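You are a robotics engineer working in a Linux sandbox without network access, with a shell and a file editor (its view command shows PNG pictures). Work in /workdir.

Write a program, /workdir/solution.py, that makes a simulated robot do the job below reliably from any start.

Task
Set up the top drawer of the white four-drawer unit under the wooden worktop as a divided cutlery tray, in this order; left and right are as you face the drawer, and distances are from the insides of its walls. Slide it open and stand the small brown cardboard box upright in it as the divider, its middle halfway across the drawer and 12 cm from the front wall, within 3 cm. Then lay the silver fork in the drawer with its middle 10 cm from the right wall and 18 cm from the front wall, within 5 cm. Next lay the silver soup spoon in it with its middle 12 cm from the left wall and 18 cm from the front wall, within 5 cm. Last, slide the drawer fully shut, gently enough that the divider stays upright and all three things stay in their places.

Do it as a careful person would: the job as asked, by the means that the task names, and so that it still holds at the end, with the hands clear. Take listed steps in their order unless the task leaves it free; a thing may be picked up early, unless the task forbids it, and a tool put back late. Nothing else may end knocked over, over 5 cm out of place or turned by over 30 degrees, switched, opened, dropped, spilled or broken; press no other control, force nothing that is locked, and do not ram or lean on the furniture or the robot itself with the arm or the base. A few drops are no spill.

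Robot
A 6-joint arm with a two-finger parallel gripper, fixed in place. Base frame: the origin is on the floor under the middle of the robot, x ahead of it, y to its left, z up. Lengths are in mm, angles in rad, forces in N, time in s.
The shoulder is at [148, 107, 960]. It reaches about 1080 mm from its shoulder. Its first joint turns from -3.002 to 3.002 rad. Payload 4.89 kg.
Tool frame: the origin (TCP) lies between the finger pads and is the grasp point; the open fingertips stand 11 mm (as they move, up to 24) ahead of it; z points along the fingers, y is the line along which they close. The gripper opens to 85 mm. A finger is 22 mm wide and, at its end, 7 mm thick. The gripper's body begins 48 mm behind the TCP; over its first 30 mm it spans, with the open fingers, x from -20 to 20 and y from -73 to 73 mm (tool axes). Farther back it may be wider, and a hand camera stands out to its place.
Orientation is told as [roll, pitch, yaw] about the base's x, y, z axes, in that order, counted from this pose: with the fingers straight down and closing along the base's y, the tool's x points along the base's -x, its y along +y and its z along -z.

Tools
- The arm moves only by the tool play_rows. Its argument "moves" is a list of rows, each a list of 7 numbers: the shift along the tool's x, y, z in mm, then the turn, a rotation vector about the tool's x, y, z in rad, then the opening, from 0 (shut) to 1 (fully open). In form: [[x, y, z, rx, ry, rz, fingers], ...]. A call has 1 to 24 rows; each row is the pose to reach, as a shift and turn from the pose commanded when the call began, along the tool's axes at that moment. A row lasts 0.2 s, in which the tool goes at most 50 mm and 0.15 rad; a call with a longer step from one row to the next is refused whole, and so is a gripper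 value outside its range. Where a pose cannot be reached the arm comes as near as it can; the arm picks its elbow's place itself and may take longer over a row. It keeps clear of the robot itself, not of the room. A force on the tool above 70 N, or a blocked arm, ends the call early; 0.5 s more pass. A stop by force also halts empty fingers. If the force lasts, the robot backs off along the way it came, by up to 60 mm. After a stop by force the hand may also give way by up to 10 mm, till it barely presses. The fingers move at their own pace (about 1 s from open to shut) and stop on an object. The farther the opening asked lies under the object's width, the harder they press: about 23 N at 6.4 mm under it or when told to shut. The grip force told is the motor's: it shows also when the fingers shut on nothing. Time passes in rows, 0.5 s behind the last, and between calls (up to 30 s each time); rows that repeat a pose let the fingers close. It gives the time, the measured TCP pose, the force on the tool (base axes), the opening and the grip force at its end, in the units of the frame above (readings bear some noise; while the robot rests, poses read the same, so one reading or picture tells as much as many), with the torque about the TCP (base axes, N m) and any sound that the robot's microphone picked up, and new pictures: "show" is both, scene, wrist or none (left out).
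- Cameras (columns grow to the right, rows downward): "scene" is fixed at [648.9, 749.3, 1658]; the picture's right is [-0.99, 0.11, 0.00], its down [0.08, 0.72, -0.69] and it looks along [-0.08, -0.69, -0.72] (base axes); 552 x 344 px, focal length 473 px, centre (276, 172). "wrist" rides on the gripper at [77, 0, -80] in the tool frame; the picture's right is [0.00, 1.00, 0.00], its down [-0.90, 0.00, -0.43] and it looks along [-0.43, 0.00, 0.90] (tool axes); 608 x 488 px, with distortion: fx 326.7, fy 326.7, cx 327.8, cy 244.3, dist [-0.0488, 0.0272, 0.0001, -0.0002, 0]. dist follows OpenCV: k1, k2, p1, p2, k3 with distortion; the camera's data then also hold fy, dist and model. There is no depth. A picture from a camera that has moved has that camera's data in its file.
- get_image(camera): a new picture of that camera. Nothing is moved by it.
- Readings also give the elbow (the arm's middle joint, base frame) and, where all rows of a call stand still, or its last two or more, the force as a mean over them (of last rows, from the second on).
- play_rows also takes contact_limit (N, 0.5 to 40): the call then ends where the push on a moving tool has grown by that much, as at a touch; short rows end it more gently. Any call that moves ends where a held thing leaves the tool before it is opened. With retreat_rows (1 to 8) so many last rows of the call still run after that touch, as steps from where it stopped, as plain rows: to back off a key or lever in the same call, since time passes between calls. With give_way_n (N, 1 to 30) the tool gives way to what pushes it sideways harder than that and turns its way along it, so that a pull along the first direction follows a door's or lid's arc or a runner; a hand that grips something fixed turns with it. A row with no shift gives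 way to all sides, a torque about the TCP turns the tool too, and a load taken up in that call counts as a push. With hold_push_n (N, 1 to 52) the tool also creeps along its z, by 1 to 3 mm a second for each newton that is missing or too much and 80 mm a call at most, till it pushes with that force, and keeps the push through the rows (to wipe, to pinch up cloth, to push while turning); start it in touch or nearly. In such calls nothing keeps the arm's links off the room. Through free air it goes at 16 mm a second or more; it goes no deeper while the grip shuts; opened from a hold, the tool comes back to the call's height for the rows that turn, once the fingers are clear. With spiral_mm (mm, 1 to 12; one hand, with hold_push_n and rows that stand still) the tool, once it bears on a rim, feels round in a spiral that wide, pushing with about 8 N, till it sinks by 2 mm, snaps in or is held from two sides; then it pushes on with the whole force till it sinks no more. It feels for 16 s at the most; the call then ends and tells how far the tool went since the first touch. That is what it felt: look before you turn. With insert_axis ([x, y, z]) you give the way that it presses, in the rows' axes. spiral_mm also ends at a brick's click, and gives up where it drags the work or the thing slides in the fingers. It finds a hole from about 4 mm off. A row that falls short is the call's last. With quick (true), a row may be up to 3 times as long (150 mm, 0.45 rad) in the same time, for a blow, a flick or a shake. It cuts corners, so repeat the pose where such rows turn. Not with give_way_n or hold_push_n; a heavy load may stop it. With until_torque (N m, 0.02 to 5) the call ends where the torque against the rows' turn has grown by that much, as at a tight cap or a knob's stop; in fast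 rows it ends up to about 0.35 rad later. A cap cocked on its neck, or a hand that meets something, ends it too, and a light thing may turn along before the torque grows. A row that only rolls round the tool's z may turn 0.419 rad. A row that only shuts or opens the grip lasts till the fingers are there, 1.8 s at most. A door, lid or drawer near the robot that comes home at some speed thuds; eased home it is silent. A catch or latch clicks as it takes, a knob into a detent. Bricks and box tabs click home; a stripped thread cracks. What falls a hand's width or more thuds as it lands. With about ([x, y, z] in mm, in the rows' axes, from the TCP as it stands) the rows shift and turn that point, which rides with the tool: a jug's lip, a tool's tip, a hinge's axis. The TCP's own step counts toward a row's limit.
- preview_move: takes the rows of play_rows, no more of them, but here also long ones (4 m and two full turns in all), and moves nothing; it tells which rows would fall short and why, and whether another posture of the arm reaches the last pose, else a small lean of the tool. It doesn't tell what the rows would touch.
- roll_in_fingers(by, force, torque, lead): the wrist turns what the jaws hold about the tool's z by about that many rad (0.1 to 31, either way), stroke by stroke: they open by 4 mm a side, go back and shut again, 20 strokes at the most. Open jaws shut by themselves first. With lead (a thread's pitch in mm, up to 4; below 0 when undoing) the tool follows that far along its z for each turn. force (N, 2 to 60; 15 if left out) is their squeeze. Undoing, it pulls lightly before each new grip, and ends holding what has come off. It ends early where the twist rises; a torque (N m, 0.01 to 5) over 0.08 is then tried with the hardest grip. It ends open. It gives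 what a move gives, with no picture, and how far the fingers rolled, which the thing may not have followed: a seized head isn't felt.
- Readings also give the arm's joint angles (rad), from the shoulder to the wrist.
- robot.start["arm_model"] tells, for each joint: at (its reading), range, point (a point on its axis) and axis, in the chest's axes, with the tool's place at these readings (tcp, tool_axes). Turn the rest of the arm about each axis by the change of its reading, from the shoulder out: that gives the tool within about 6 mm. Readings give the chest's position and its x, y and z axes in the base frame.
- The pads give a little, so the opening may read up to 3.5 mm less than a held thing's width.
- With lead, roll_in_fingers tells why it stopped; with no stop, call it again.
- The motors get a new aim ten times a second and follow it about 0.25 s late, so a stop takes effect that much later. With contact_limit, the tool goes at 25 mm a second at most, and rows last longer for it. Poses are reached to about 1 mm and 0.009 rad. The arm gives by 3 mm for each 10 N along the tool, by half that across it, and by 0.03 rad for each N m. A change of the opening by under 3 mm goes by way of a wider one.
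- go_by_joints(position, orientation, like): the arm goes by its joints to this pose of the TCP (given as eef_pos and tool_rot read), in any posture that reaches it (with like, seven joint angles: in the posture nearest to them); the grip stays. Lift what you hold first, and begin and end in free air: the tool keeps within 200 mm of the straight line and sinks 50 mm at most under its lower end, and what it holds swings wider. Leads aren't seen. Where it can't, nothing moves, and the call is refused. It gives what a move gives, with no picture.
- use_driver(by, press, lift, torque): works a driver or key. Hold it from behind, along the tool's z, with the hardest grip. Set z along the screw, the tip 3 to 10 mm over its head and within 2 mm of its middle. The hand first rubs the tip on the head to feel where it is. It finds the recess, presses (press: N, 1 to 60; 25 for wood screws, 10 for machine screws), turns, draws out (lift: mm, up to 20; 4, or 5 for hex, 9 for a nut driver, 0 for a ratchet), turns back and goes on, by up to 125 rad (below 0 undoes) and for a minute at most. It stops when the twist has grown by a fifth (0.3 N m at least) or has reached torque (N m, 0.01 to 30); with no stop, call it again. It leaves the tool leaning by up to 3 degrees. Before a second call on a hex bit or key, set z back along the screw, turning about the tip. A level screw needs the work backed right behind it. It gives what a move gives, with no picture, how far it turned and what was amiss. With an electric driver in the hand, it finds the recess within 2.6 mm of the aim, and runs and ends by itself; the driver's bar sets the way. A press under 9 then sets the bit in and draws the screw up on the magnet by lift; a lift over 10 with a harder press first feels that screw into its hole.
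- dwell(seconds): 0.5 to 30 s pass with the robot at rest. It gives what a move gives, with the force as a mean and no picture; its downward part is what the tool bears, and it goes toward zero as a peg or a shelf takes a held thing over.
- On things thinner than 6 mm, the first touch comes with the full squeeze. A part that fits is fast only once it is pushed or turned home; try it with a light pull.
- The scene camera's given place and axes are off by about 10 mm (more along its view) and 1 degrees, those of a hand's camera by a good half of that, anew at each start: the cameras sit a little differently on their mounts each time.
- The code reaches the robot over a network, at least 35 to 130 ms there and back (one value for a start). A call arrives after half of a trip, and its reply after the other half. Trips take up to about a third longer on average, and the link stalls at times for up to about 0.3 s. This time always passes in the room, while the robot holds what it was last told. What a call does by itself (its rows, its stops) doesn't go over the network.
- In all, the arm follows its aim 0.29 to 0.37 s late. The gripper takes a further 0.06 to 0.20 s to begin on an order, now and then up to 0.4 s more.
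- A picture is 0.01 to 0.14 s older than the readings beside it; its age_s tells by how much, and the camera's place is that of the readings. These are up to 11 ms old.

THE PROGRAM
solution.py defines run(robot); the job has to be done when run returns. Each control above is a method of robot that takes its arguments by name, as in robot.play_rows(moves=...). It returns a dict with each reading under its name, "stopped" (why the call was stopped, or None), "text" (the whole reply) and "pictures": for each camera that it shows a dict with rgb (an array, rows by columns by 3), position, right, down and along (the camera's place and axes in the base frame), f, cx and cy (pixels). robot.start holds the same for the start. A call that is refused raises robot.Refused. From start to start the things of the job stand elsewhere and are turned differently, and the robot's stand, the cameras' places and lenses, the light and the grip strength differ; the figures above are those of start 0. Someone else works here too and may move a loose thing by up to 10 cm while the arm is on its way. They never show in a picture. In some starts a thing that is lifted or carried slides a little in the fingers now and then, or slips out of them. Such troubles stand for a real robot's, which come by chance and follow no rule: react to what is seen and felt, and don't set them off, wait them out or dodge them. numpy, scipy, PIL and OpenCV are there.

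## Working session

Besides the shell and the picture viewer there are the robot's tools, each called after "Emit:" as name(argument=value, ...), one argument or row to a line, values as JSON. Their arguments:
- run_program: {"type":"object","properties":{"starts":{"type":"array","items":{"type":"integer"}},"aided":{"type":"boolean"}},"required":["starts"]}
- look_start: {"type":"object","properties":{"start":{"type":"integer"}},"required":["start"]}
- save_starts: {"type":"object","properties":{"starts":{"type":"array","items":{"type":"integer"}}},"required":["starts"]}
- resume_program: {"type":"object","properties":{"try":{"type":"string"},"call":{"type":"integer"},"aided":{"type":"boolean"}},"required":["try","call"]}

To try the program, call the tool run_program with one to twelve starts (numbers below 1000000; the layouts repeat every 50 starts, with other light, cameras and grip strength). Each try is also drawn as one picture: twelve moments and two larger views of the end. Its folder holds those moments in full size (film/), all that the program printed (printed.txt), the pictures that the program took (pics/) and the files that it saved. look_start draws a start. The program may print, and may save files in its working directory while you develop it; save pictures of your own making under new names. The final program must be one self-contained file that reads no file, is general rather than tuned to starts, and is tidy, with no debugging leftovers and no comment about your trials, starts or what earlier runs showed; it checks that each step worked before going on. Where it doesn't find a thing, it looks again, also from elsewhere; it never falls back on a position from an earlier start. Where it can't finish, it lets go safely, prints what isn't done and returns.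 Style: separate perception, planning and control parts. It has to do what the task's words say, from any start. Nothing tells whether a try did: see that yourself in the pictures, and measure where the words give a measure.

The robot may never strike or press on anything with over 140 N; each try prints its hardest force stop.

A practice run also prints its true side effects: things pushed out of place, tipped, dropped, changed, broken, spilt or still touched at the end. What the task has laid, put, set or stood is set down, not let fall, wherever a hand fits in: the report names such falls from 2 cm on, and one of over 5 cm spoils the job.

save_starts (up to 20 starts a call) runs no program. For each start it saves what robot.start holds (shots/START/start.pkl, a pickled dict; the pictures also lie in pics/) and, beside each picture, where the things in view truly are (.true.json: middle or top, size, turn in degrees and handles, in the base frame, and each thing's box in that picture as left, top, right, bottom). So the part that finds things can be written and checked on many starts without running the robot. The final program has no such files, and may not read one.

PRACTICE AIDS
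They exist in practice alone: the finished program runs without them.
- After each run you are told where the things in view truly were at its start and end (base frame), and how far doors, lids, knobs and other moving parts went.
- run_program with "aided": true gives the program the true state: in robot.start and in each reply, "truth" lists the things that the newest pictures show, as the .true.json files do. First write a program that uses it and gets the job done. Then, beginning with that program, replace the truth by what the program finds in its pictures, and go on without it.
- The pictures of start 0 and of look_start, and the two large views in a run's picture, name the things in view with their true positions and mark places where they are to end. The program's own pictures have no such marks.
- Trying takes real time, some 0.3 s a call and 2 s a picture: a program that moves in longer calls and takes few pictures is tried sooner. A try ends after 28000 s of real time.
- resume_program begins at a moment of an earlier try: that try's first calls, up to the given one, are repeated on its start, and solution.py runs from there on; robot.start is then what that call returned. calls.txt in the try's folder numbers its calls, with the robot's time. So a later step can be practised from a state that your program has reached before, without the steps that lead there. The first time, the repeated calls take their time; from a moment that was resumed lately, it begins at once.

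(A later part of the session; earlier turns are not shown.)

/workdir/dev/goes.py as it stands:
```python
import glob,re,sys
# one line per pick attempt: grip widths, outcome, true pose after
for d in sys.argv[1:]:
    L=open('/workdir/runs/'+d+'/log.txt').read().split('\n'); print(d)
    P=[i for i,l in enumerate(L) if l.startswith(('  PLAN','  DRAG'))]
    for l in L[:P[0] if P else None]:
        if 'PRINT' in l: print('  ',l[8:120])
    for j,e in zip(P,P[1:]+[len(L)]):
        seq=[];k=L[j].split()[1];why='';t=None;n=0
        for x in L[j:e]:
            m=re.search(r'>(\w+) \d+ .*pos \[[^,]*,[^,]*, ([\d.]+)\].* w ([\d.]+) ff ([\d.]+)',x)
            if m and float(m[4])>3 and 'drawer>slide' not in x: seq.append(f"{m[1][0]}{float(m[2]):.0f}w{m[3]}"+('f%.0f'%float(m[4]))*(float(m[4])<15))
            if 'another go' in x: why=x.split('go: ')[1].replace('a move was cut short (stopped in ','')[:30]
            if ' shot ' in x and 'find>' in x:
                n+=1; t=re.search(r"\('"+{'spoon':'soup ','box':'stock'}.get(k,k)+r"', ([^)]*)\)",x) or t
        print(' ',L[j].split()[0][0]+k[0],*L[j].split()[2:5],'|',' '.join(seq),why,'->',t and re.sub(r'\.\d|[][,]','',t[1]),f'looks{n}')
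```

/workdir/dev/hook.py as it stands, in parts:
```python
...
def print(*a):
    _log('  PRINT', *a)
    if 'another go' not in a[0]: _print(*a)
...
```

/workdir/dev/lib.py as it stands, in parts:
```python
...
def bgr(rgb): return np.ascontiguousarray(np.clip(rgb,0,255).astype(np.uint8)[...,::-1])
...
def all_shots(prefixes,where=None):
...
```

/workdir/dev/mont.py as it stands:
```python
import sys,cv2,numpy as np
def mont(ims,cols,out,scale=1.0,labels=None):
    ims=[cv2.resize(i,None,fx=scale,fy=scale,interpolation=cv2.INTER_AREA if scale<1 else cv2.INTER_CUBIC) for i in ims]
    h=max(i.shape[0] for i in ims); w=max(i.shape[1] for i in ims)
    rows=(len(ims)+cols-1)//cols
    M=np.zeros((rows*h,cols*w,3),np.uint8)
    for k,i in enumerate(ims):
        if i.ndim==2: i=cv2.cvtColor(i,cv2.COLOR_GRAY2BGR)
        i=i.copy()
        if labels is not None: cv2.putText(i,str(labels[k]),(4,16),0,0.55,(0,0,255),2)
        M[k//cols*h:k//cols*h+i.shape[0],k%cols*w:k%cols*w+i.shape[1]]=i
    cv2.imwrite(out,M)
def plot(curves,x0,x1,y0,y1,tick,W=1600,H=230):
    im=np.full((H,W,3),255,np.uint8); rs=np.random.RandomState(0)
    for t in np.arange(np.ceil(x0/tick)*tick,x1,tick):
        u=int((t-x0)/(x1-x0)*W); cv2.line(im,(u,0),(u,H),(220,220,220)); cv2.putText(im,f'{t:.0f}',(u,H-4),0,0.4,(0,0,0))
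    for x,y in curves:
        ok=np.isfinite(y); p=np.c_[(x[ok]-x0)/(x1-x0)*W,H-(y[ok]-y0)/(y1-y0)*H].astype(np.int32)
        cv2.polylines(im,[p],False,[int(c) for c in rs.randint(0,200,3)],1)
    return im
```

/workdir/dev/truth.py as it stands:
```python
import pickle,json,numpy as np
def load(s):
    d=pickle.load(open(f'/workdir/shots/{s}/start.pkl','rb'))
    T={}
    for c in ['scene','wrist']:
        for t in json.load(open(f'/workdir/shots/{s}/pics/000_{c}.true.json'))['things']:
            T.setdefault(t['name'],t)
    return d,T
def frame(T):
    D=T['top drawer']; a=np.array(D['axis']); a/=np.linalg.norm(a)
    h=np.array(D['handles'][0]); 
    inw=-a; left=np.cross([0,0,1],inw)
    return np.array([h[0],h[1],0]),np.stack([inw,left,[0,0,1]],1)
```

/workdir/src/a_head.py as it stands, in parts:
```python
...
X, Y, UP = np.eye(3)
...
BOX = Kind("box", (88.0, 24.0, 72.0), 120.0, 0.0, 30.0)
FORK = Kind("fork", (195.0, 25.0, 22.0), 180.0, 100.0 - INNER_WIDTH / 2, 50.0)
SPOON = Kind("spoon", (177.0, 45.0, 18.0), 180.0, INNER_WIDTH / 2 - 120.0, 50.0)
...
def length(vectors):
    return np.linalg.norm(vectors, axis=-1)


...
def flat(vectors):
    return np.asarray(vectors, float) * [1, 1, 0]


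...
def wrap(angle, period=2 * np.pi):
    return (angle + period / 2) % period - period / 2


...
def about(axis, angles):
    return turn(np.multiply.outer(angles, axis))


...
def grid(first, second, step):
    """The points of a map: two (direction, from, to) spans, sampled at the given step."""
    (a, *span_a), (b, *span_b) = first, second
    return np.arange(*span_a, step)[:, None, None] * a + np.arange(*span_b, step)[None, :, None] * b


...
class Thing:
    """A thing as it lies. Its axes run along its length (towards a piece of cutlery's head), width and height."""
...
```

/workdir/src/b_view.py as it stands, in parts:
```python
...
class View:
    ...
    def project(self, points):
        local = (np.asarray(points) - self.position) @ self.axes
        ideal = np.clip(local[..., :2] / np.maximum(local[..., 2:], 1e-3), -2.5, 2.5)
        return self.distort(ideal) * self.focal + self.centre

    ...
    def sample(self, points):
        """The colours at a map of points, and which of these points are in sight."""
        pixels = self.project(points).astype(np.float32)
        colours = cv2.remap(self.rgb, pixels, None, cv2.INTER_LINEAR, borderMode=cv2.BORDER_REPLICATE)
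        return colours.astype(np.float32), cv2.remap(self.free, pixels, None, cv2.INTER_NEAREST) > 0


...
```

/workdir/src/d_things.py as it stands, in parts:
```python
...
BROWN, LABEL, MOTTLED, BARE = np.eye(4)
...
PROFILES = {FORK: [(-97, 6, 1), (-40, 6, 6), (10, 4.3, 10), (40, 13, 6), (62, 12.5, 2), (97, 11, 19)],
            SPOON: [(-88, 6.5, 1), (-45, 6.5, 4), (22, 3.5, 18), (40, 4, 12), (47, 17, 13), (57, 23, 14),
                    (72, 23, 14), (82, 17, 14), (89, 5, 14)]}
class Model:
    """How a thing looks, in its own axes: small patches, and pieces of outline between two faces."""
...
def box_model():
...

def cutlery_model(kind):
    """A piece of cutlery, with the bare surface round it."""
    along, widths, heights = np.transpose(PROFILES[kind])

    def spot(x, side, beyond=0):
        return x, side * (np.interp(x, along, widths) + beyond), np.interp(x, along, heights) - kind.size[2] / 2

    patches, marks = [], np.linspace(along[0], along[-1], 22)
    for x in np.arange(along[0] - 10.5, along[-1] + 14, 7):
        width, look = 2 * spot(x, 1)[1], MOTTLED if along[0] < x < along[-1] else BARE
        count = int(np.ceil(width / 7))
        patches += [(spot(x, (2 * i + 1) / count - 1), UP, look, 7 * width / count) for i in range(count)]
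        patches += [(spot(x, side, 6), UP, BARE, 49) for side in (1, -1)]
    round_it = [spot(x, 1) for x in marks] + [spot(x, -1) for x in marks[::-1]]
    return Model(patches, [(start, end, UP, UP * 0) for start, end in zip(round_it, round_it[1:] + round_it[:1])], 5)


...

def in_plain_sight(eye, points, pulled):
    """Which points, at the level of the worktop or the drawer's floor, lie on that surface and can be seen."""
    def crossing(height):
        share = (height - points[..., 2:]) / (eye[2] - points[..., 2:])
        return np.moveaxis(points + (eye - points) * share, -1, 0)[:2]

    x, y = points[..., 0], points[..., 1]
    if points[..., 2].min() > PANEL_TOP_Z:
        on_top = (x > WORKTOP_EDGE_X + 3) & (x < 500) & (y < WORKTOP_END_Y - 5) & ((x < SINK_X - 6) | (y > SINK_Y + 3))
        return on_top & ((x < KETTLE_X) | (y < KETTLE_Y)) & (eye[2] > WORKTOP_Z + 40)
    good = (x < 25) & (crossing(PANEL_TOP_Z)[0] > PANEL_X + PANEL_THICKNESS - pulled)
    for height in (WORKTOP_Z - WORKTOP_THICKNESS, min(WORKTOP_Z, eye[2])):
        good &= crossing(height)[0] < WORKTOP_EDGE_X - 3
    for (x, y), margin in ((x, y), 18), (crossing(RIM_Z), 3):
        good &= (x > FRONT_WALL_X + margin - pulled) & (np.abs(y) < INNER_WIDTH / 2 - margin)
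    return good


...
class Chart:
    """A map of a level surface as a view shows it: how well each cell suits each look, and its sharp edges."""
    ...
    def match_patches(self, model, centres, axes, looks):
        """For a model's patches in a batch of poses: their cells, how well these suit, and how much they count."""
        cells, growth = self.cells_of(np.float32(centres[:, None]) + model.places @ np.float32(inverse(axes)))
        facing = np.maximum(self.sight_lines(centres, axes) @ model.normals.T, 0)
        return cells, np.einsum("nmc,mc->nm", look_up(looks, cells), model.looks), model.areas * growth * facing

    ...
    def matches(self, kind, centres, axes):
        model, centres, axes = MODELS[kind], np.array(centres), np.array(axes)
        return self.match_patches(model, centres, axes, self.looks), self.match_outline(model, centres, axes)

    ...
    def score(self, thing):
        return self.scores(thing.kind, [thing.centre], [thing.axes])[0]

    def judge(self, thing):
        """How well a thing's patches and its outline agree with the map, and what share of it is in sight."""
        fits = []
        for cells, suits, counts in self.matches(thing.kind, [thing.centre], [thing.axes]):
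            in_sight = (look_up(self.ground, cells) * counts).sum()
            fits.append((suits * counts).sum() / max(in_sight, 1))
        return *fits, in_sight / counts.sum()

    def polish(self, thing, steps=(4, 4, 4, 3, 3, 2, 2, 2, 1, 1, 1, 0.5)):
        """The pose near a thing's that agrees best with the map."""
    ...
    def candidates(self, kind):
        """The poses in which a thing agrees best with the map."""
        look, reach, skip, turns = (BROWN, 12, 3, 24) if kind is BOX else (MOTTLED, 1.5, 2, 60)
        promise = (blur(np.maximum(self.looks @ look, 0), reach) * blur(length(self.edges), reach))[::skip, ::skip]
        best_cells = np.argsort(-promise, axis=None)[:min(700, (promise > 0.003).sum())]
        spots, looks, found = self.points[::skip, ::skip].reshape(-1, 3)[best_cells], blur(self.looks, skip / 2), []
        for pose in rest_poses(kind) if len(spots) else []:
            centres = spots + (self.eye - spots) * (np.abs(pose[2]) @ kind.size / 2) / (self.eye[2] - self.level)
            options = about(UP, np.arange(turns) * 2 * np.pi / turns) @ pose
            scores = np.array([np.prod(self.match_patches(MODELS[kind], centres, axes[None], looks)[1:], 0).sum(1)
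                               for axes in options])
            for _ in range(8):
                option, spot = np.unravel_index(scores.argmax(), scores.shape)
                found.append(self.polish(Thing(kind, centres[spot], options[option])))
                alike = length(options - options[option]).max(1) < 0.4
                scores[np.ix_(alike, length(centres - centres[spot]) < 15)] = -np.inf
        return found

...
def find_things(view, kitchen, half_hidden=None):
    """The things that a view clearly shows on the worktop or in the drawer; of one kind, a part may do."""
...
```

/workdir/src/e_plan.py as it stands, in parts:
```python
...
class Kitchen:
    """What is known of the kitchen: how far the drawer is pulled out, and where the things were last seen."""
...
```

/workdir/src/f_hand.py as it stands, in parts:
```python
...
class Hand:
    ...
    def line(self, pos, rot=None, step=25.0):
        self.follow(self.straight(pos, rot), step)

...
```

```bash
cd /workdir && sed -n 1,60p runs/033_start336/log.txt | cut -c1-220; cat dev/lib.py; cat dev/v6.py
```

```text
1 shot 0 scene look_round>find_furniture [('stock', [892.0, -69.0, 946.0], -90, 0), ('fork', [977.0, -53.0, 921.0], -101, 0), ('soup ', [879.0, -324.0, 920.0], -67, 1)]
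2 shot 1 wrist look_round>find_furniture [('stock', [892.0, -69.0, 946.0], -90, 0), ('fork', [977.0, -53.0, 921.0], -101, 0), ('soup ', [879.0, -324.0, 920.0], -67, 1)]
FRAME error [38.0, -71.0, 0.0] 2.0 mount [0.0, 0.0, 0.0] [0.0, 0.0, 0.0]
4 5.5 look_round>find_furniture>shots_from>face>travel 15  pos [-130.4, -11.9, 1405.0] F [-0.6, 0.0, 0.7] w 85.1 ff 0.0  
5 shot 2 wrist look_round>find_furniture>shots_from [('stock', [52.4, 9.2, 946.0], -92, 0), ('fork', [137.9, 22.2, 921.0], -103, 0), ('soup ', [30.5, -245.2, 920.0], -69, 1)]
FRAME error [18.0, -11.0, 0.0] 0.0 mount [0.0, 0.0, 0.0] [0.0, 0.0, 0.0]
7 10.3 look_round>survey>shots_from>face>travel 11  pos [80.5, -222.8, 1132.9] F [0.7, -0.9, 0.6] w 85.1 ff 0.0  
8 shot 3 wrist look_round>survey>shots_from [('stock', [72.0, -49.0, 946.0], -90, 0), ('fork', [157.0, -33.0, 921.0], -101, 0), ('soup ', [59.0, -304.0, 920.0], -67, 1)]
10 16.4 look_round>survey>shots_from>face>travel 24  pos [86.9, -24.9, 1138.5] F [0.2, 0.3, 0.0] w 85.1 ff 0.1  
11 19.2 look_round>survey>shots_from>face>travel 10  pos [77.5, 56.8, 1146.5] F [0.1, 0.0, -0.2] w 85.1 ff 0.0  
12 shot 4 wrist look_round>survey>shots_from [('stock', [72.0, -49.0, 946.0], -90, 0), ('fork', [157.0, -33.0, 921.0], -101, 0), ('soup ', [59.0, -304.0, 920.0], -67, 1)]
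14 24.6 look_round>survey>shots_from>face>travel 20  pos [41.8, -39.8, 1135.2] F [0.1, -0.6, 0.0] w 85.1 ff 0.0  
15 shot 5 wrist look_round>survey>shots_from [('stock', [72.0, -49.0, 946.0], -90, 0), ('fork', [157.0, -33.0, 921.0], -101, 0), ('soup ', [59.0, -304.0, 920.0], -67, 1)]
17 29.0 look_round>survey>shots_from>face>travel 16  pos [101.7, -11.6, 1110.8] F [-0.4, -0.7, -0.2] w 85.1 ff 0.0  
18 shot 6 wrist look_round>survey>shots_from [('stock', [72.0, -49.0, 946.0], -90, 0), ('fork', [157.0, -33.0, 921.0], -101, 0), ('soup ', [59.0, -304.0, 920.0], -67, 1)]
FRAME error [1.4, -11.0, 0.0] 0.36 mount [-1.5, 4.1, -1.5] [0.16, -0.06, 0.31]
20 34.6 look_round>find_drawer>shots_from>face>travel 18  pos [-137.6, 14.2, 907.7] F [-0.5, 0.6, 0.1] w 85.1 ff 0.1  
21 shot 7 wrist look_round>find_drawer>shots_from [('stock', [88.3, -49.5, 946.0], -90, 0), ('fork', [173.4, -34.1, 921.0], -101, 0), ('soup ', [73.7, -304.5, 920.0], -67, 1)]
FRAME error [1.4, -3.0, 0.0] 0.36 mount [-1.5, 4.1, -1.5] [0.16, -0.06, 0.31]
  SEEN [('fork', [173.2, -44.4, 921.0], -102, 22), ('spoon', [74.3, -312.9, 919.0], -67, 18)]
  ERR fork 3 2 1 0 0
  ERR spoon 3 1 0 1 0
  SEEN [('box', [88.8, -58.0, 946.0], -91, 72)]
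  ERR box 4 1 1 0 0
  SEEN [('box', [88.4, -57.2, 946.0], -91, 72), ('fork', [174.0, -40.9, 921.0], -103, 22), ('spoon', [74.7, -313.8, 919.0], -67, 18)]
  ERR box 5 0 0 0 0
  ERR fork 5 1 1 0 0
  ERR spoon 5 2 0 1 0
  SEEN [('box', [89.9, -58.2, 946.0], -91, 72), ('fork', [173.3, -44.6, 921.0], -102, 22)]
  ERR box 6 2 0 0 0
  ERR fork 6 3 1 0 0
23 48.0 open_drawer>slide_drawer>stroke>travel 13  pos [-44.7, 31.2, 818.6] F [-1.1, 0.4, -0.2] w 43.6 ff 0.1  
24 51.2 open_drawer>slide_drawer>stroke 12 3.0 pos [-0.2, 1.0, 796.0] F [0.7, -0.7, -0.1] w 43.6 ff 0.1  
25 52.8 open_drawer>slide_drawer>stroke 1  pos [-0.5, 0.9, 795.5] F [-1.2, -0.4, 0.8] w 11.6 ff 25.1  
26 55.9 open_drawer>slide_drawer>stroke>draw 12  pos [-135.0, 1.8, 795.5] F [3.7, 3.6, -2.7] w 11.6 ff 25.9  
27 58.4 open_drawer>slide_drawer>stroke 1  pos [-135.1, 1.8, 795.5] F [0.2, -0.1, -0.5] w 44.0 ff 0.0  
28 60.4 open_drawer>slide_drawer>stroke 6  pos [-181.8, 30.7, 822.3] F [-0.5, 0.7, 0.4] w 44.0 ff 0.0  
30 65.6 open_drawer>slide_drawer>stroke>travel 19  pos [-86.0, 3.5, 924.3] F [0.2, -0.2, -0.1] w 49.7 ff 0.3  
31 69.0 open_drawer>slide_drawer>stroke 13 3.0 pos [-88.5, -3.0, 858.2] F [-0.1, 0.1, 0.3] w 49.7 ff 0.0  
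32 70.4 open_drawer>slide_drawer>stroke 1  pos [-87.6, -3.2, 859.2] F [1.6, 1.1, 3.9] w 28.7 ff 25.9  
33 71.7 open_drawer>slide_drawer>stroke 1  pos [-87.7, -3.4, 858.0] F [0.4, -0.3, 0.8] w 50.9 ff 0.0  
34 73.5 open_drawer>slide_drawer>stroke 5  pos [-86.6, -2.6, 919.0] F [-0.3, 0.1, 0.6] w 50.9 ff 0.1  
  PRINT The drawer needs another go: the fingers didn't get hold of it.
36 76.9 open_drawer>slide_drawer>look_into_drawer>shots_from>face>travel 11  pos [-96.9, 15.8, 1102.9] F [-0.3, -0.8, 0.2] w 85.1 ff 0.1  
37 shot 8 wrist open_drawer>slide_drawer>look_into_drawer>shots_from [('stock', [88.3, -57.5, 946.0], -90, 0), ('fork', [173.4, -42.1, 921.0], -101, 0), ('soup ', [73.7, -312.5, 920.0], -67, 1)]
39 83.1 open_drawer>slide_drawer>look_into_drawer>shots_from>face>travel 24  pos [-83.4, -10.1, 1117.7] F [1.0, -0.4, 0.2] w 85.1 ff 0.0  
40 87.8 open_drawer>slide_drawer>look_into_drawer>shots_from>face>travel 20  pos [-82.0, -36.7, 1152.9] F [-0.1, -0.6, 0.0] w 85.1 ff 0.2  
41 shot 9 wrist open_drawer>slide_drawer>look_into_drawer>shots_from [('stock', [88.3, -57.5, 946.0], -90, 0), ('fork', [173.4, -42.1, 921.0], -101, 0), ('soup ', [73.7, -312.5, 920.0], -67, 1)]
43 94.4 open_drawer>slide_drawer>stroke>travel 24  pos [-81.5, -11.1, 983.3] F [-0.1, -0.7, 1.1] w 50.6 ff 0.1  
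44 97.2 open_drawer>slide_drawer>stroke>travel 10  pos [-93.7, -1.8, 922.5] F [0.8, -1.1, 0.5] w 50.6 ff 0.1  
45 100.6 open_drawer>slide_drawer>stroke 13 3.0 pos [-92.0, -0.2, 862.7] F [0.6, -0.4, 0.0] w 50.6 ff 0.0  
46 102.1 open_drawer>slide_drawer>stroke 1  pos [-92.2, -0.2, 862.7] F [-3.5, -0.9, -0.1] w 18.0 ff 25.6  
47 106.9 open_drawer>slide_drawer>stroke>draw 20  pos [-321.4, 1.1, 862.8] F [3.9, 8.1, 3.4] w 18.0 ff 25.8  
48 109.3 open_drawer>slide_drawer>stroke 1  pos [-321.5, 1.1, 862.8] F [-0.5, 0.9, -0.7] w 49.7 ff 0.0  
49 111.1 open_drawer>slide_drawer>stroke 5  pos [-322.3, 1.0, 922.2] F [0.3, -0.5, -0.2] w 49.7 ff 0.1  
51 114.4 open_drawer>look_into_drawer>shots_from>face>travel 11  pos [-285.9, 16.3, 1088.7] F [-0.2, -0.3, 0.4] w 85.5 ff 0.0  
52 shot 10 wrist open_drawer>look_into_drawer>shots_from [('stock', [88.3, -57.5, 946.0], -90, 0), ('fork', [173.4, -42.1, 921.0], -101, 0), ('soup ', [73.7, -312.5, 920.0], -67, 1)]
54 118.7 put_away>have_a_go>move>move>travel 13  pos [90.2, -56.2, 1055.1] F [0.8, 0.1, -0.8] w 58.5 ff 0.0  
  PLAN box lean0 roll0 skew0 w58 pick [89.9, -58.2, 956.0] wary True
55 119.7 put_away>have_a_go>move>move>take>take 1 3.0 pos [91.0, -58.0, 1056.5] F [-0.1, -0.7, 0.2] w 58.5 ff 0.1  
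import sys,glob,pickle,time; sys.path.insert(0,'/workdir/dev')
exec(compile(''.join(open(f).read() for f in sorted(glob.glob('/workdir/src/[a-e]_*.py'))),'parts','exec'))
import truth
from mont import mont
NAMES={'stock cube box':BOX,'fork':FORK,'soup spoon':SPOON}
def true_frame(s):
    d,T=truth.load(s%50); o,R=truth.frame(T); return Frame(o,bearing(R[:,0]))
def true_things(ts,f):
    return {NAMES[t['name']]:Thing(NAMES[t['name']],f.local(t['centre']),about(UP,np.radians(t['yaw'])-f.angle)) for t in ts if t['name'] in NAMES}
def load_run(name):
    s=int(name.split('start')[1]); out=pickle.load(open(f'/workdir/runs/{name}/shots.pkl','rb'))
    for r in out:
        r['pic']['rgb']=cv2.imdecode(r['pic'].pop('png'),1); r['shot']=Shot(r['pic'],*r['pose'],r['width']); r['run']=name; r['start']=s
        r['frame']=Frame(*r['frame'])
    return out
def bgr(rgb): return np.ascontiguousarray(np.clip(rgb,0,255).astype(np.uint8)[...,::-1])
import os
def all_shots(prefixes,where=None):
    for run in sorted(os.listdir('/workdir/runs')):
        if run[:3] in prefixes and os.path.exists(f'/workdir/runs/{run}/shots.pkl'):
            R=load_run(run); mount=R[-1]['mount']; f=true_frame(R[0]['start'])
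            for k,r in enumerate(R):
                if r['cam']=='wrist' and (where is None or any(w in r['where'] for w in where)):
                    r['id']=f"{run[:3]}_{r['start']}:{k}"; r['mount']=mount; r['f']=f; r['view']=r['shot'].view(f,mount)
                    r['things']=true_things(r['truth'] or [],f); r['tilt']={NAMES[t['name']]:t['tilt'] for t in r['truth'] or [] if t['name'] in NAMES}
                    yield r
from lib import *
ids=sys.argv[1].split(',')
S={r['id']:r for r in all_shots(tuple({i[:3] for i in ids}),None) if r['id'] in ids}
mont([bgr(S[i]['pic']['rgb']) for i in ids],3,'../view/a.png',1.0,ids)
```

```bash
cd /workdir/dev && python v6.py 033_341:26,033_341:27,033_341:31,033_341:32,033_341:41,033_341:44 && python goes.py 033_start341
```

```text
033_start341
  Pb lean0 roll0 skew0 | t958w23.7 c1000w23.7 t1001w23.7 s884w23.7 s816w23.7 s807w23.7  -> -183 0 795 0 0 looks1
  Pf lean0 roll0 skew0 |  it is no longer where it was. -> 83 -105 921 -168 0 looks1
  Pf lean0 roll0 skew0 | t935w7.5 c980w0.1 it isn't properly in the finge -> 91 -104 921 -168 0 looks2
  Pf lean0 roll0 skew0 | t935w8.0 c979w8.0 t980w8.0 s863w8.0 s795w0.0 it isn't properly in the finge -> -123 -122 770 180 0 looks1
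  Pf lean0 roll0 skew0 | t785w7.8 c979w7.8 t979w7.8 s867w0.0 it isn't properly in the finge -> -87 -124 770 -179 0 looks1
  Pf lean0 roll0 skew0 | t785w7.5 c920w0.0 row 17: the held thing left th -> -76 -102 768 -178 99 looks7
  Pf lean30 roll0 skew0 |  it is no longer where it was. -> -76 -102 768 -178 99 looks7
  Pf lean30 roll0 skew12 | t787w3.2 c938w3.2 c980w3.2 t983w3.2 s864w3.2 s796w3.2 s787w3.2  -> -197 -120 768 -174 99 looks2
  Pf lean10 roll0 skew0 |  it is no longer where it was. -> -197 -120 768 -174 99 looks1
  Pf lean0 roll0 skew0 |  it is no longer where it was. -> -197 -120 768 -174 99 looks12
  Pf lean10 roll0 skew0 | t787w3.1 c982w3.1 t979w3.1 s860w3.1 s796w3.1 s786w3.1  -> -125 -118 768 -176 99 looks16
  Ps lean20 roll0 skew12 | t938w8.0 c981w8.0 t982w8.0 s865w8.0 s798w8.0 s787w8.0  -> -124 108 769 5 13 looks8
```

View /workdir/view/a.png

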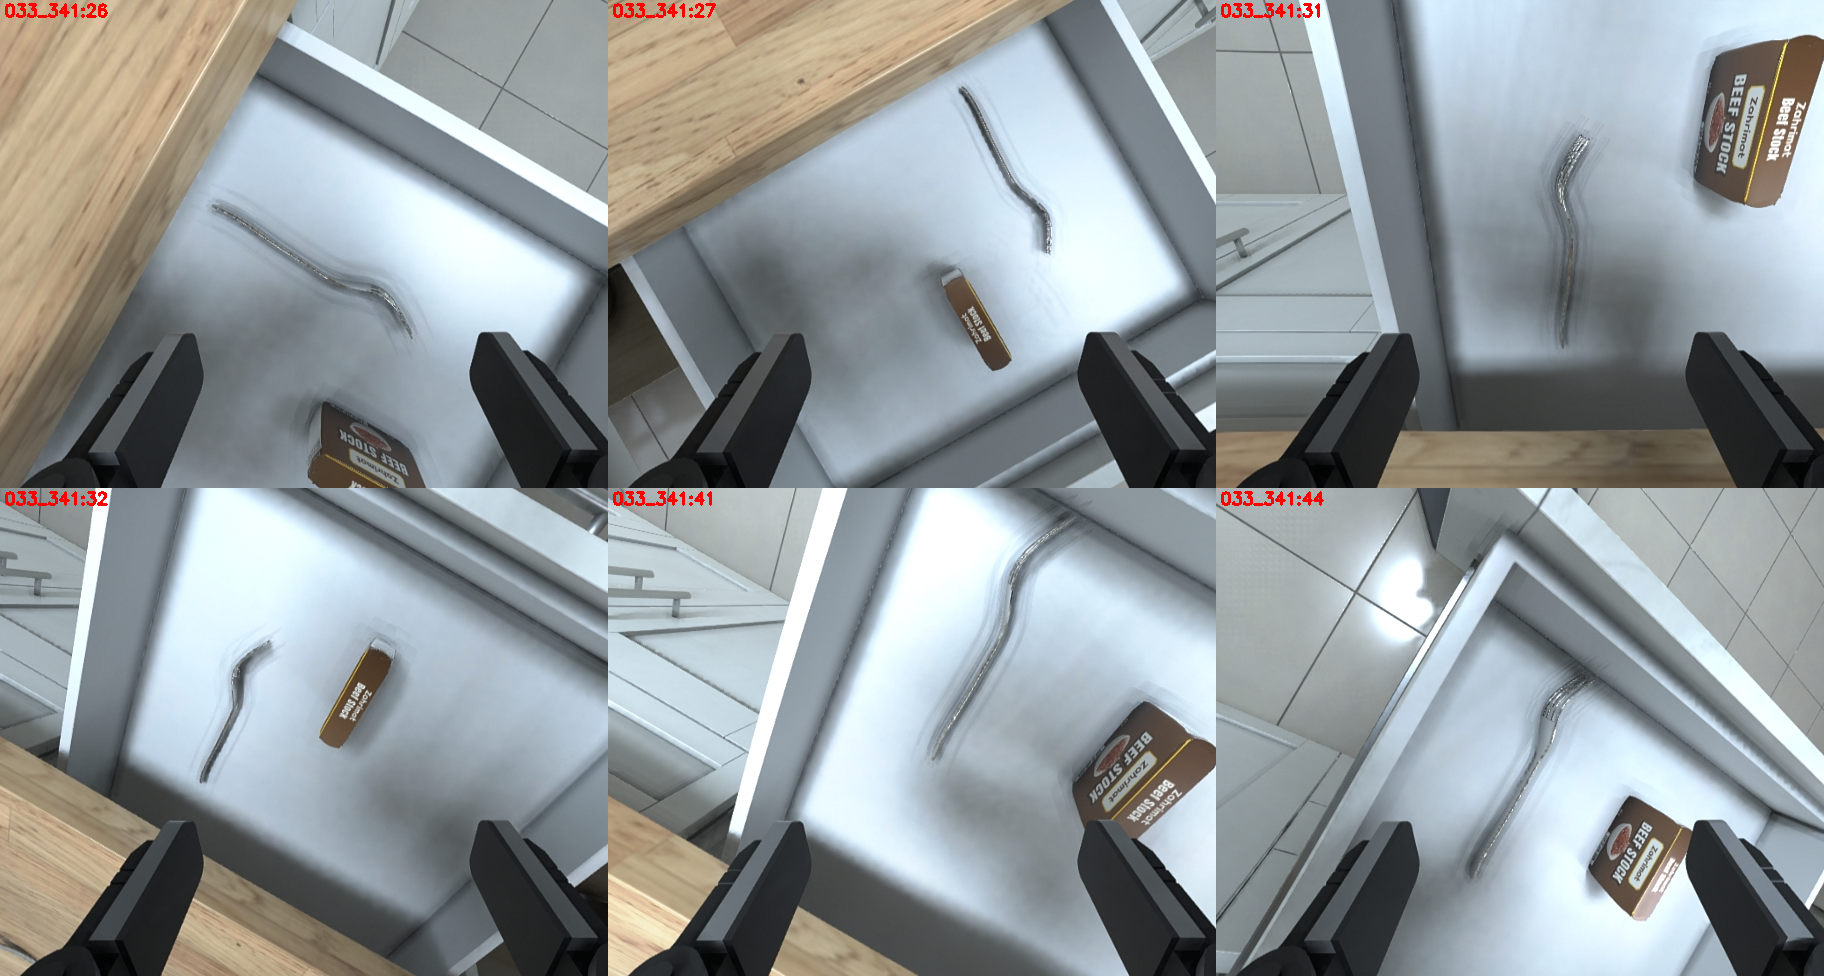

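```bash
cd /workdir && cat > dev/tilts.py <<'E'
import glob,re,collections
n=0
for f in sorted(glob.glob('/workdir/runs/*/log.txt')):
    T=collections.defaultdict(list); n+=1
    for l in open(f):
        if ' shot ' in l:
            for m in re.finditer(r"\('(fork|soup )', \[([^\]]*)\], (-?\d+), (\d+)\)",l):
                t=int(m[4])
                if t>25 and (not T[m[1]] or T[m[1]][-1][0]!=t): T[m[1]].append((t,l.split()[2],m[2].split(', ')[2]))
    T={k:v for k,v in T.items() if v}
    if T: print(f.split('/')[-2],T)
print(n)
E
python dev/tilts.py
```

```text
011_start30 {'soup ': [(26, '44', '770.0')]}
011_start43 {'soup ': [(26, '30', '961.0')]}
014_start12 {'fork': [(121, '19', '838.0')]}
014_start14 {'fork': [(99, '21', '768.0'), (175, '76', '761.0')]}
015_start16 {'fork': [(159, '16', '805.0'), (175, '38', '761.0')], 'soup ': [(41, '41', '814.0'), (38, '65', '809.0')]}
015_start23 {'fork': [(175, '23', '761.0')]}
015_start7 {'soup ': [(178, '28', '769.0')]}
025_start205 {'fork': [(175, '18', '761.0')]}
025_start227 {'fork': [(175, '18', '761.0')]}
025_start233 {'soup ': [(178, '44', '769.0')]}
033_start341 {'fork': [(99, '26', '768.0')]}
136
```

```bash
cd /workdir/dev && cat t16.py; echo ----; cat t17.py; echo ---; cat v7.py; ls ../runs | cut -c1-3 | uniq -c | tr '\n' ' '; cp -r ../src ../src_bak_0630
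```

```text
from lib import *
S=[r for r in all_shots(tuple(sys.argv[4].split(',')),sys.argv[1].split(','))]
t0=time.time(); res=[]
for r in S[int(sys.argv[3])::int(sys.argv[2])]:
    F=find_things(r['view'],Kitchen(r['pulled']))
    for k in (BOX,FORK,SPOON):
        t=r['things'].get(k); f=F.get(k); j=None
        if t is not None and r['tilt'][k]<30:
            lev=910. if t.centre[2]>880 else 760.; c=Chart(r['view'],lev,r['pulled']); j=c.judge(c.polish(t,(2,2,1,1)))
        res.append(dict(id=r['id'],where=r['where'],kind=k.name,t=t and (t.centre,t.axes,r['tilt'][k]),f=f and (f.centre,f.axes),j=j))
print(time.time()-t0,len(res)//3)
pickle.dump(res,open(f'../view/fnd{sys.argv[3]}.pkl','wb'))
----
from lib import *
res=[r for f in glob.glob('../view/fnd?.pkl') for r in pickle.load(open(f,'rb'))]
def J(j): return '/'.join(f'{x:.2f}' for x in j) if j else ''
for kind in ('box','fork','spoon'):
    D=[]; miss=[]
    for r in res:
        if r['kind']!=kind: continue
        if r['f']:
            if not r['t']: print('FALSE',kind,r['id'],r['f'][0].round()); continue
            d=(r['f'][0]-r['t'][0])@r['t'][1]; a=np.degrees(wrap(bearing(r['f'][1][:,0])-bearing(r['t'][1][:,0]),np.pi if kind=='box' else 2*np.pi))
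            if length(d)>10 or abs(a)>6: print('WRONG',kind,r['id'],d.round(),round(a),r['f'][1][2].round())
            else: D.append([*d[:2],a])
        elif r['t'] and (r['j'] is None or r['j'][2]>.75): miss.append(r['id']+' '+J(r['j']))
    print(kind,len(D),np.percentile(np.abs(D),[50,95,100],axis=0).T.round(1).tolist(),'missed',miss)
import collections
sv=collections.defaultdict(set)
for r in res:
    if 'survey' in r['where']:
        sv[r['id'].split(':')[0]]|={r['kind']} if r['f'] else set()
print({k:{'box','fork','spoon'}-v for k,v in sv.items() if len(v)<3})
---
from lib import *
ids=sys.argv[1].split(',')
S={r['id']:r for r in all_shots(tuple({i[:3] for i in ids}),None) if r['id'] in ids}
ims=[]
for i in ids:
    r=S[i]; im=bgr(r['pic']['rgb']); F=find_things(r['view'],Kitchen(r['pulled']))
    for k,t in F.items():
        c=Chart(r['view'],t.level,r['pulled']); print(i,k.name,t.centre.round(),np.round(c.judge(t),2),round(c.score(t)), 'truth', k in r['things'] and (np.round(c.judge(r['things'][k]),2),round(c.score(r['things'][k]))))
        for b in t.blocks(): cv2.polylines(im,[cv2.convexHull(r['view'].project(b.corners()).round().astype(np.int32))],True,{BOX:(255,255,0),FORK:(0,255,0),SPOON:(255,0,255)}[k])
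    ims.append(im)
mont(ims,3,'../view/a.png',1.0,ids)
      1 002       1 005       1 006       1 007       1 008       3 009       2 010      12 011       2 012      12 013       8 014       8 015      12 016      12 017      12 018       8 024       8 025       2 026       2 027       1 028       1 029      12 030      12 031      12 032      12 033 
```

```bash
cd /workdir && python - <<'E'
import re
p='src/d_things.py'; s=open(p).read()
old=s[s.index('def cutlery_model(kind):'):s.index('def in_plain_sight')]
new='''def cutlery_model(kind, up=UP):
    """A piece of cutlery that lies flat, or else on an edge, with the bare surface round it."""
    along, widths, heights = np.transpose(PROFILES[kind])
    widths = widths if up[2] else 2.0 + widths / 10

    def spot(x, side, beyond=0):
        middle = x * X + (np.interp(x, along, heights) - kind.size[2] / 2) * UP
        return middle + side * (np.interp(x, along, widths) + beyond) * np.cross(up, X)

    patches, marks = [], np.linspace(along[0], along[-1], 22)
    for x in np.arange(along[0] - 10.5, along[-1] + 14, 7):
        width, look = 2 * np.interp(x, along, widths), MOTTLED if along[0] < x < along[-1] else BARE
        count = int(np.ceil(width / 7))
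        patches += [(spot(x, (2 * i + 1) / count - 1), up, look, 7 * width / count) for i in range(count)]
        patches += [(spot(x, side, 6), up, BARE, 49) for side in (1, -1)]
    round_it = [spot(x, 1) for x in marks] + [spot(x, -1) for x in marks[::-1]]
    return Model(patches, [(start, end, up, up * 0) for start, end in zip(round_it, round_it[1:] + round_it[:1])], 5)


MODELS = {BOX: box_model(), FORK: cutlery_model(FORK), SPOON: cutlery_model(SPOON)}
FORK_ON_EDGE = {side: cutlery_model(FORK, side * Y) for side in (1, -1)}


def model_of(kind, axes):
    return FORK_ON_EDGE.get(round(axes[2, 1]) * (kind is FORK), MODELS[kind])


def rest_poses(kind):
    """The orientations in which a thing may lie, leaving aside turns about the vertical."""
    tipping_axes = {BOX: (X, Y), FORK: (X,), SPOON: ()}[kind]
    return [np.eye(3)] + [about(axis, angle) for axis in tipping_axes for angle in (np.pi / 2, -np.pi / 2)]


'''
s=s.replace(old,new)
s=s.replace("model, centres, axes = MODELS[kind], np.array(centres), np.array(axes)","model, centres, axes = model_of(kind, axes[0]), np.array(centres), np.array(axes)")
s=s.replace("""            scores = np.array([np.prod(self.match_patches(MODELS[kind], centres, axes[None], looks)[1:], 0).sum(1)
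                               for axes in options])""","""            scores = np.array([np.prod(self.match_patches(model, centres, axes[None], looks)[1:], 0).sum(1)
                               for axes in options])""")
s=s.replace("            options = about(UP, np.arange(turns) * 2 * np.pi / turns) @ pose\n","            model, options = model_of(kind, pose), about(UP, np.arange(turns) * 2 * np.pi / turns) @ pose\n")
open(p,'w').write(s)
E
cat > dev/e1.py <<'E'
from lib import *
S=[r for r in all_shots(('033','014'),None) if r['run'] in('033_start341','014_start14') and 80<r['tilt'].get(FORK,0)<120]
print(len(S))
ims=[];ids=[]
for r in S:
    t=r['things'][FORK]; c=Chart(r['view'],760.,r['pulled'])
    opts=[c.polish(Thing(FORK,flat(t.centre)+772.5*UP,t.axes@about(X,a))) for a in (np.pi/2,-np.pi/2)]
    b=max(opts,key=c.score); j=c.judge(b)
    if j[2]<.4: continue
    t0=time.time(); F=find_things(r['view'],Kitchen(r['pulled'])); f=F.get(FORK)
    print(r['id'],r['where'][-18:],round(b.axes[2,1]),np.round(j,2),round(c.score(b)),((b.centre-t.centre)@t.axes).round(), round(np.degrees(wrap(b.bearing-t.bearing)),1),'| found',f and (round(f.axes[2,1]),round(length(f.centre-t.centre)),round(c.score(f))),[k.name for k in F],round(time.time()-t0,1))
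    im=bgr(r['pic']['rgb']); m=model_of(FORK,b.axes)
    for a,e in zip(*m.pieces): cv2.line(im,*[tuple(r['view'].project(b.centre+b.axes@p).round().astype(int)) for p in (a,e)],(0,255,0))
    ims.append(im); ids.append(r['id'])
mont(ims[:6],3,'../view/a.png',1.0,ids[:6])
E
cd dev && python e1.py
```

```text
97
014_14:22 >search>shots_from 1 [0.45 0.62 0.57] 1788 [-11.  -4.   4.] 0.3 | found None ['box'] 2.1
014_14:28 >search>shots_from 1 [0.45 0.63 0.57] 1785 [-5.  0.  4.] -0.6 | found None ['spoon'] 1.4
014_14:31 >search>shots_from 1 [0.42 0.63 0.69] 2199 [-9. -6.  4.] -1.2 | found None ['box'] 2.0
014_14:49 _drawer>shots_from 1 [0.49 0.58 0.69] 2293 [-8. -4.  4.] -1.2 | found None ['box'] 2.0
014_14:50 >search>shots_from 1 [0.35 0.56 0.71] 1936 [-1. -8.  4.] -2.4 | found None ['box'] 3.0
014_14:51 >search>shots_from 1 [0.48 0.52 0.54] 1672 [-5. -0.  4.] -0.3 | found None ['spoon'] 2.3
014_14:54 >search>shots_from 1 [0.48 0.6  0.72] 2427 [-4. -2.  4.] -1.2 | found (1, 6, 2478) ['box', 'fork'] 2.8
014_14:58 >search>shots_from 1 [0.23 0.57 0.7 ] 1567 [-10. -11.   4.] -1.5 | found None ['box'] 3.2
014_14:63 _drawer>shots_from 1 [0.44 0.52 0.9 ] 2792 [-8. -4.  4.] -1.2 | found (0, 3, 3022) ['box', 'fork'] 2.7
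014_14:64 >search>shots_from 1 [0.46 0.53 0.95] 3000 [-6. -3.  4.] -0.6 | found (1, 8, 3007) ['box', 'fork'] 2.9
014_14:68 >search>shots_from 1 [0.22 0.52 0.9 ] 1930 [ -9. -12.   4.] -1.2 | found None ['box'] 2.5
014_14:69 >search>shots_from 1 [0.39 0.58 0.63] 1739 [0. 0. 4.] -0.6 | found None ['spoon'] 1.6
014_14:71 >search>shots_from 1 [0.43 0.61 0.43] 1385 [-4. -4.  4.] -0.3 | found None ['spoon'] 3.2
014_14:72 >search>shots_from 1 [0.43 0.52 0.91] 2790 [-10.  -4.   4.] -1.8 | found (0, 3, 3040) ['box', 'fork'] 2.2
014_14:73 _go>move>take>take 1 [0.25 0.37 0.99] 1923 [-4.  0.  4.] -3.8 | found None [] 0.6
014_14:74 >search>shots_from 1 [0.4  0.39 0.9 ] 2460 [-11.  -3.   4.] -2.4 | found None [] 0.8
014_14:75 >search>shots_from 1 [0.21 0.5  0.89] 1835 [-10. -12.   4.] -0.9 | found (0, 3, 2883) ['box', 'fork'] 3.0
033_341:26 >search>shots_from 1 [0.35 0.41 0.99] 2448 [-1.  0.  4.] 0.0 | found None [] 2.8
033_341:27 >search>shots_from 1 [0.41 0.67 0.99] 3204 [-1. -2.  4.] 0.0 | found (1, 5, 3196) ['box', 'fork'] 2.4
033_341:28 >search>shots_from 1 [0.35 0.37 0.53] 1303 [-4.  0.  4.] 0.6 | found None ['spoon'] 3.4
033_341:31 >search>shots_from 1 [0.22 0.4  0.94] 1781 [-0.  1.  4.] 2.9 | found None ['box'] 2.9
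033_341:32 >search>shots_from 1 [0.39 0.68 0.94] 3042 [-0. -4.  4.] 0.0 | found (1, 6, 3046) ['box', 'fork'] 2.2
033_341:33 ove>move>take>take 1 [0.32 0.8  0.59] 1889 [ 1. -3.  4.] -1.2 | found None [] 0.8
033_341:34 >search>shots_from 1 [0.16 0.58 0.9 ] 1797 [-7. -2.  4.] 0.0 | found None [] 2.4
033_341:35 >search>shots_from 1 [0.38 0.69 0.94] 3007 [ 0. -4.  4.] 0.0 | found None ['box'] 2.9
033_341:36 >search>shots_from 1 [0.44 0.51 0.46] 1363 [0. 1. 4.] -2.1 | found None ['spoon'] 1.8
033_341:38 >search>shots_from 1 [0.48 0.71 0.59] 2042 [-5. -4.  4.] 0.0 | found None [] 1.6
033_341:39 >search>shots_from 1 [0.35 0.46 0.68] 1737 [2. 2. 4.] 1.5 | found None [] 1.9
033_341:40 >search>shots_from 1 [0.36 0.62 0.94] 2816 [ 1. -4.  4.] -1.2 | found None ['box'] 2.4
033_341:41 >search>shots_from 1 [0.26 0.58 0.93] 2250 [ 1. -4.  4.] -0.6 | found None [] 2.8
033_341:42 >search>shots_from 1 [0.36 0.66 0.93] 2783 [ 4. -3.  4.] 0.0 | found None ['box'] 2.4
033_341:43 ove>move>take>take 1 [0.15 0.41 0.99] 1599 [-8.  1.  4.] 0.0 | found None [] 2.3
033_341:44 >search>shots_from 1 [0.21 0.44 0.93] 1749 [1. 4. 4.] 2.4 | found (0, 5, 3596) ['box', 'fork'] 2.6
033_341:45 ove>move>take>take 1 [0.14 0.42 0.94] 1517 [-4. -3.  4.] -0.6 | found None [] 2.7
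033_341:46 >search>shots_from 1 [0.25 0.57 0.93] 2185 [-0. -4.  4.] 0.0 | found None ['box'] 2.0
033_341:47 >search>shots_from 1 [0.24 0.51 0.88] 1905 [ 1. -8.  4.] -0.6 | found None ['box'] 2.3
033_341:48 >search>shots_from 1 [0.39 0.6  0.93] 2760 [-8. -3.  4.] -1.2 | found (1, 10, 2767) ['spoon', 'fork'] 2.7
033_341:51 >search>shots_from 1 [0.4  0.46 0.93] 2633 [-3. -1.  4.] -1.2 | found (1, 5, 2612) ['box', 'fork'] 2.6
033_341:52 >search>shots_from 1 [0.4  0.71 0.89] 2946 [ 1. -4.  4.] -1.2 | found (1, 11, 3078) ['box', 'fork'] 2.1
033_341:53 >search>shots_from 1 [0.3  0.41 0.93] 2010 [-6.  3.  4.] 1.2 | found None ['spoon', 'box'] 4.2
033_341:56 >search>shots_from 1 [0.33 0.47 0.93] 2340 [-0. -1.  4.] -1.2 | found None [] 2.4
033_341:57 >search>shots_from 1 [0.34 0.69 0.93] 2759 [ 2. -3.  4.] 0.6 | found None ['box'] 2.0
033_341:58 >search>shots_from 1 [0.21 0.53 1.  ] 2144 [-2. -7.  4.] -0.9 | found None ['box'] 2.1
033_341:59 >search>shots_from 1 [0.23 0.45 1.  ] 2057 [-8. -7.  4.] -1.2 | found None ['box'] 2.7
033_341:60 >search>shots_from 1 [0.38 0.57 0.81] 2345 [ 8. -2.  4.] 1.2 | found (1, 9, 2349) ['spoon', 'fork'] 2.9
033_341:62 >search>shots_from 1 [0.43 0.69 0.52] 1684 [-4. -4.  4.] 2.9 | found None ['spoon'] 2.8
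033_341:63 >search>shots_from 1 [0.39 0.49 1.  ] 2948 [-1.  0.  4.] 0.0 | found (1, 5, 2916) ['box', 'fork'] 2.6
033_341:64 >search>shots_from 1 [0.37 0.63 1.  ] 3072 [-0. -3.  4.] 1.5 | found (1, 6, 3070) ['box', 'fork'] 2.0
033_341:65 >search>shots_from 1 [0.39 0.39 0.81] 2028 [2. 0. 4.] 0.6 | found None ['spoon', 'box'] 4.0
033_341:67 >search>shots_from 1 [0.48 0.75 0.41] 1479 [-4. -5.  4.] -0.6 | found None [] 2.0
033_341:68 >search>shots_from 1 [0.29 0.57 1.  ] 2660 [ 2. -3.  4.] -1.2 | found None [] 2.2
033_341:69 >search>shots_from 1 [0.32 0.67 1.  ] 2937 [ 2. -3.  4.] 0.0 | found None ['box'] 2.1
033_341:72 >search>shots_from -1 [0.45 0.78 0.51] 1914 [-2. -1.  4.] -9.7 | found None [] 1.6
033_341:73 >search>shots_from 1 [0.16 0.43 1.  ] 1676 [2. 0. 4.] 4.4 | found None ['box'] 2.5
033_341:76 >search>shots_from 1 [0.16 0.43 1.  ] 1688 [ 1. -1.  4.] 4.7 | found None ['box', 'spoon'] 2.4
033_341:77 >search>shots_from 1 [0.39 0.4  1.  ] 2725 [-1. -0.  4.] 0.0 | found None ['box', 'spoon'] 2.5
033_341:78 >search>shots_from 1 [0.36 0.66 1.  ] 3091 [-1. -4.  4.] 1.8 | found None ['box', 'spoon'] 2.0
033_341:79 >search>shots_from 1 [0.41 0.42 0.81] 2155 [0. 1. 4.] 0.3 | found (1, 7, 2241) ['box', 'fork'] 2.9
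033_341:81 >search>shots_from 1 [0.49 0.78 0.42] 1562 [ 2. -6.  4.] -0.6 | found None [] 2.2
033_341:82 >search>shots_from 1 [0.33 0.57 1.  ] 2831 [-1. -4.  4.] -2.4 | found None ['box'] 2.6
033_341:83 >search>shots_from 1 [0.32 0.63 1.  ] 2887 [ 1. -3.  4.] 0.6 | found (0, 5, 3777) ['box', 'spoon', 'fork'] 2.2
033_341:84 _drawer>shots_from 1 [0.37 0.67 1.  ] 3143 [ 1. -3.  4.] 1.2 | found (0, 6, 3538) ['box', 'spoon', 'fork'] 2.0
```

View /workdir/view/a.png

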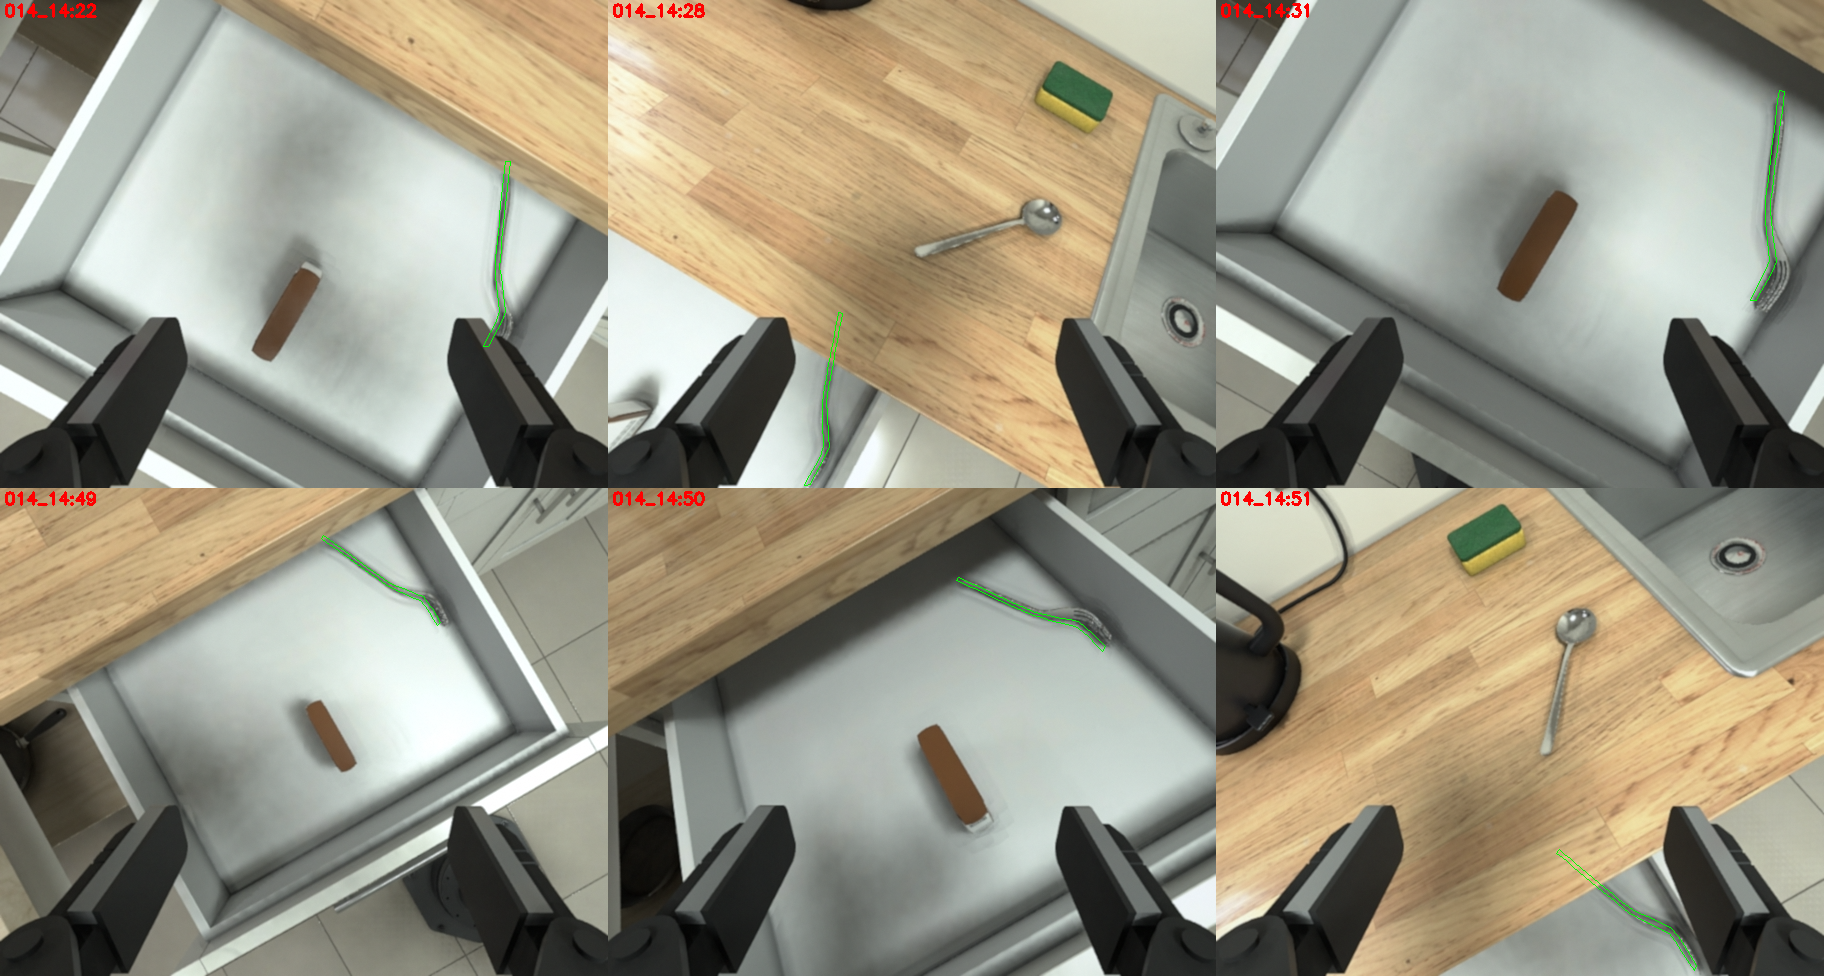

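```bash
cd /workdir/dev && cat > e2.py <<'E'
from lib import *
S={r['id']:r for r in all_shots(('033',),None) if r['run']=='033_start341'}
ims=[]
for k in (26,27,33,45,51,63,64,77):
    r=S[f'033_341:{k}']; t=r['things'][FORK]
    g=grid((t.axes[:,1],-30,30),(t.axes[:,0],-110,110),.25)+t.centre
    im=bgr(r['view'].sample(g)[0])
    for y in range(0,240,40): cv2.line(im,(0,y),(880,y),(0,160,0))
    for x in range(40,880,80): cv2.line(im,(x,0),(x,240),(0,160,0))
    print(k,((r['view'].position-t.centre)@t.axes).round())
    ims.append(im)
mont(ims,2,'../view/a.png',1.0,[str(i) for i in (26,27,33,45,51,63,64,77)])
E
python e2.py
```

```text
26 [  4.  26. 268.]
27 [  25. -100.  337.]
33 [ 72.  -1. 139.]
45 [ 73.   3. 182.]
51 [  2.   2. 267.]
63 [  3.   3. 269.]
64 [ -10. -116.  340.]
77 [ -3.   1. 268.]
```

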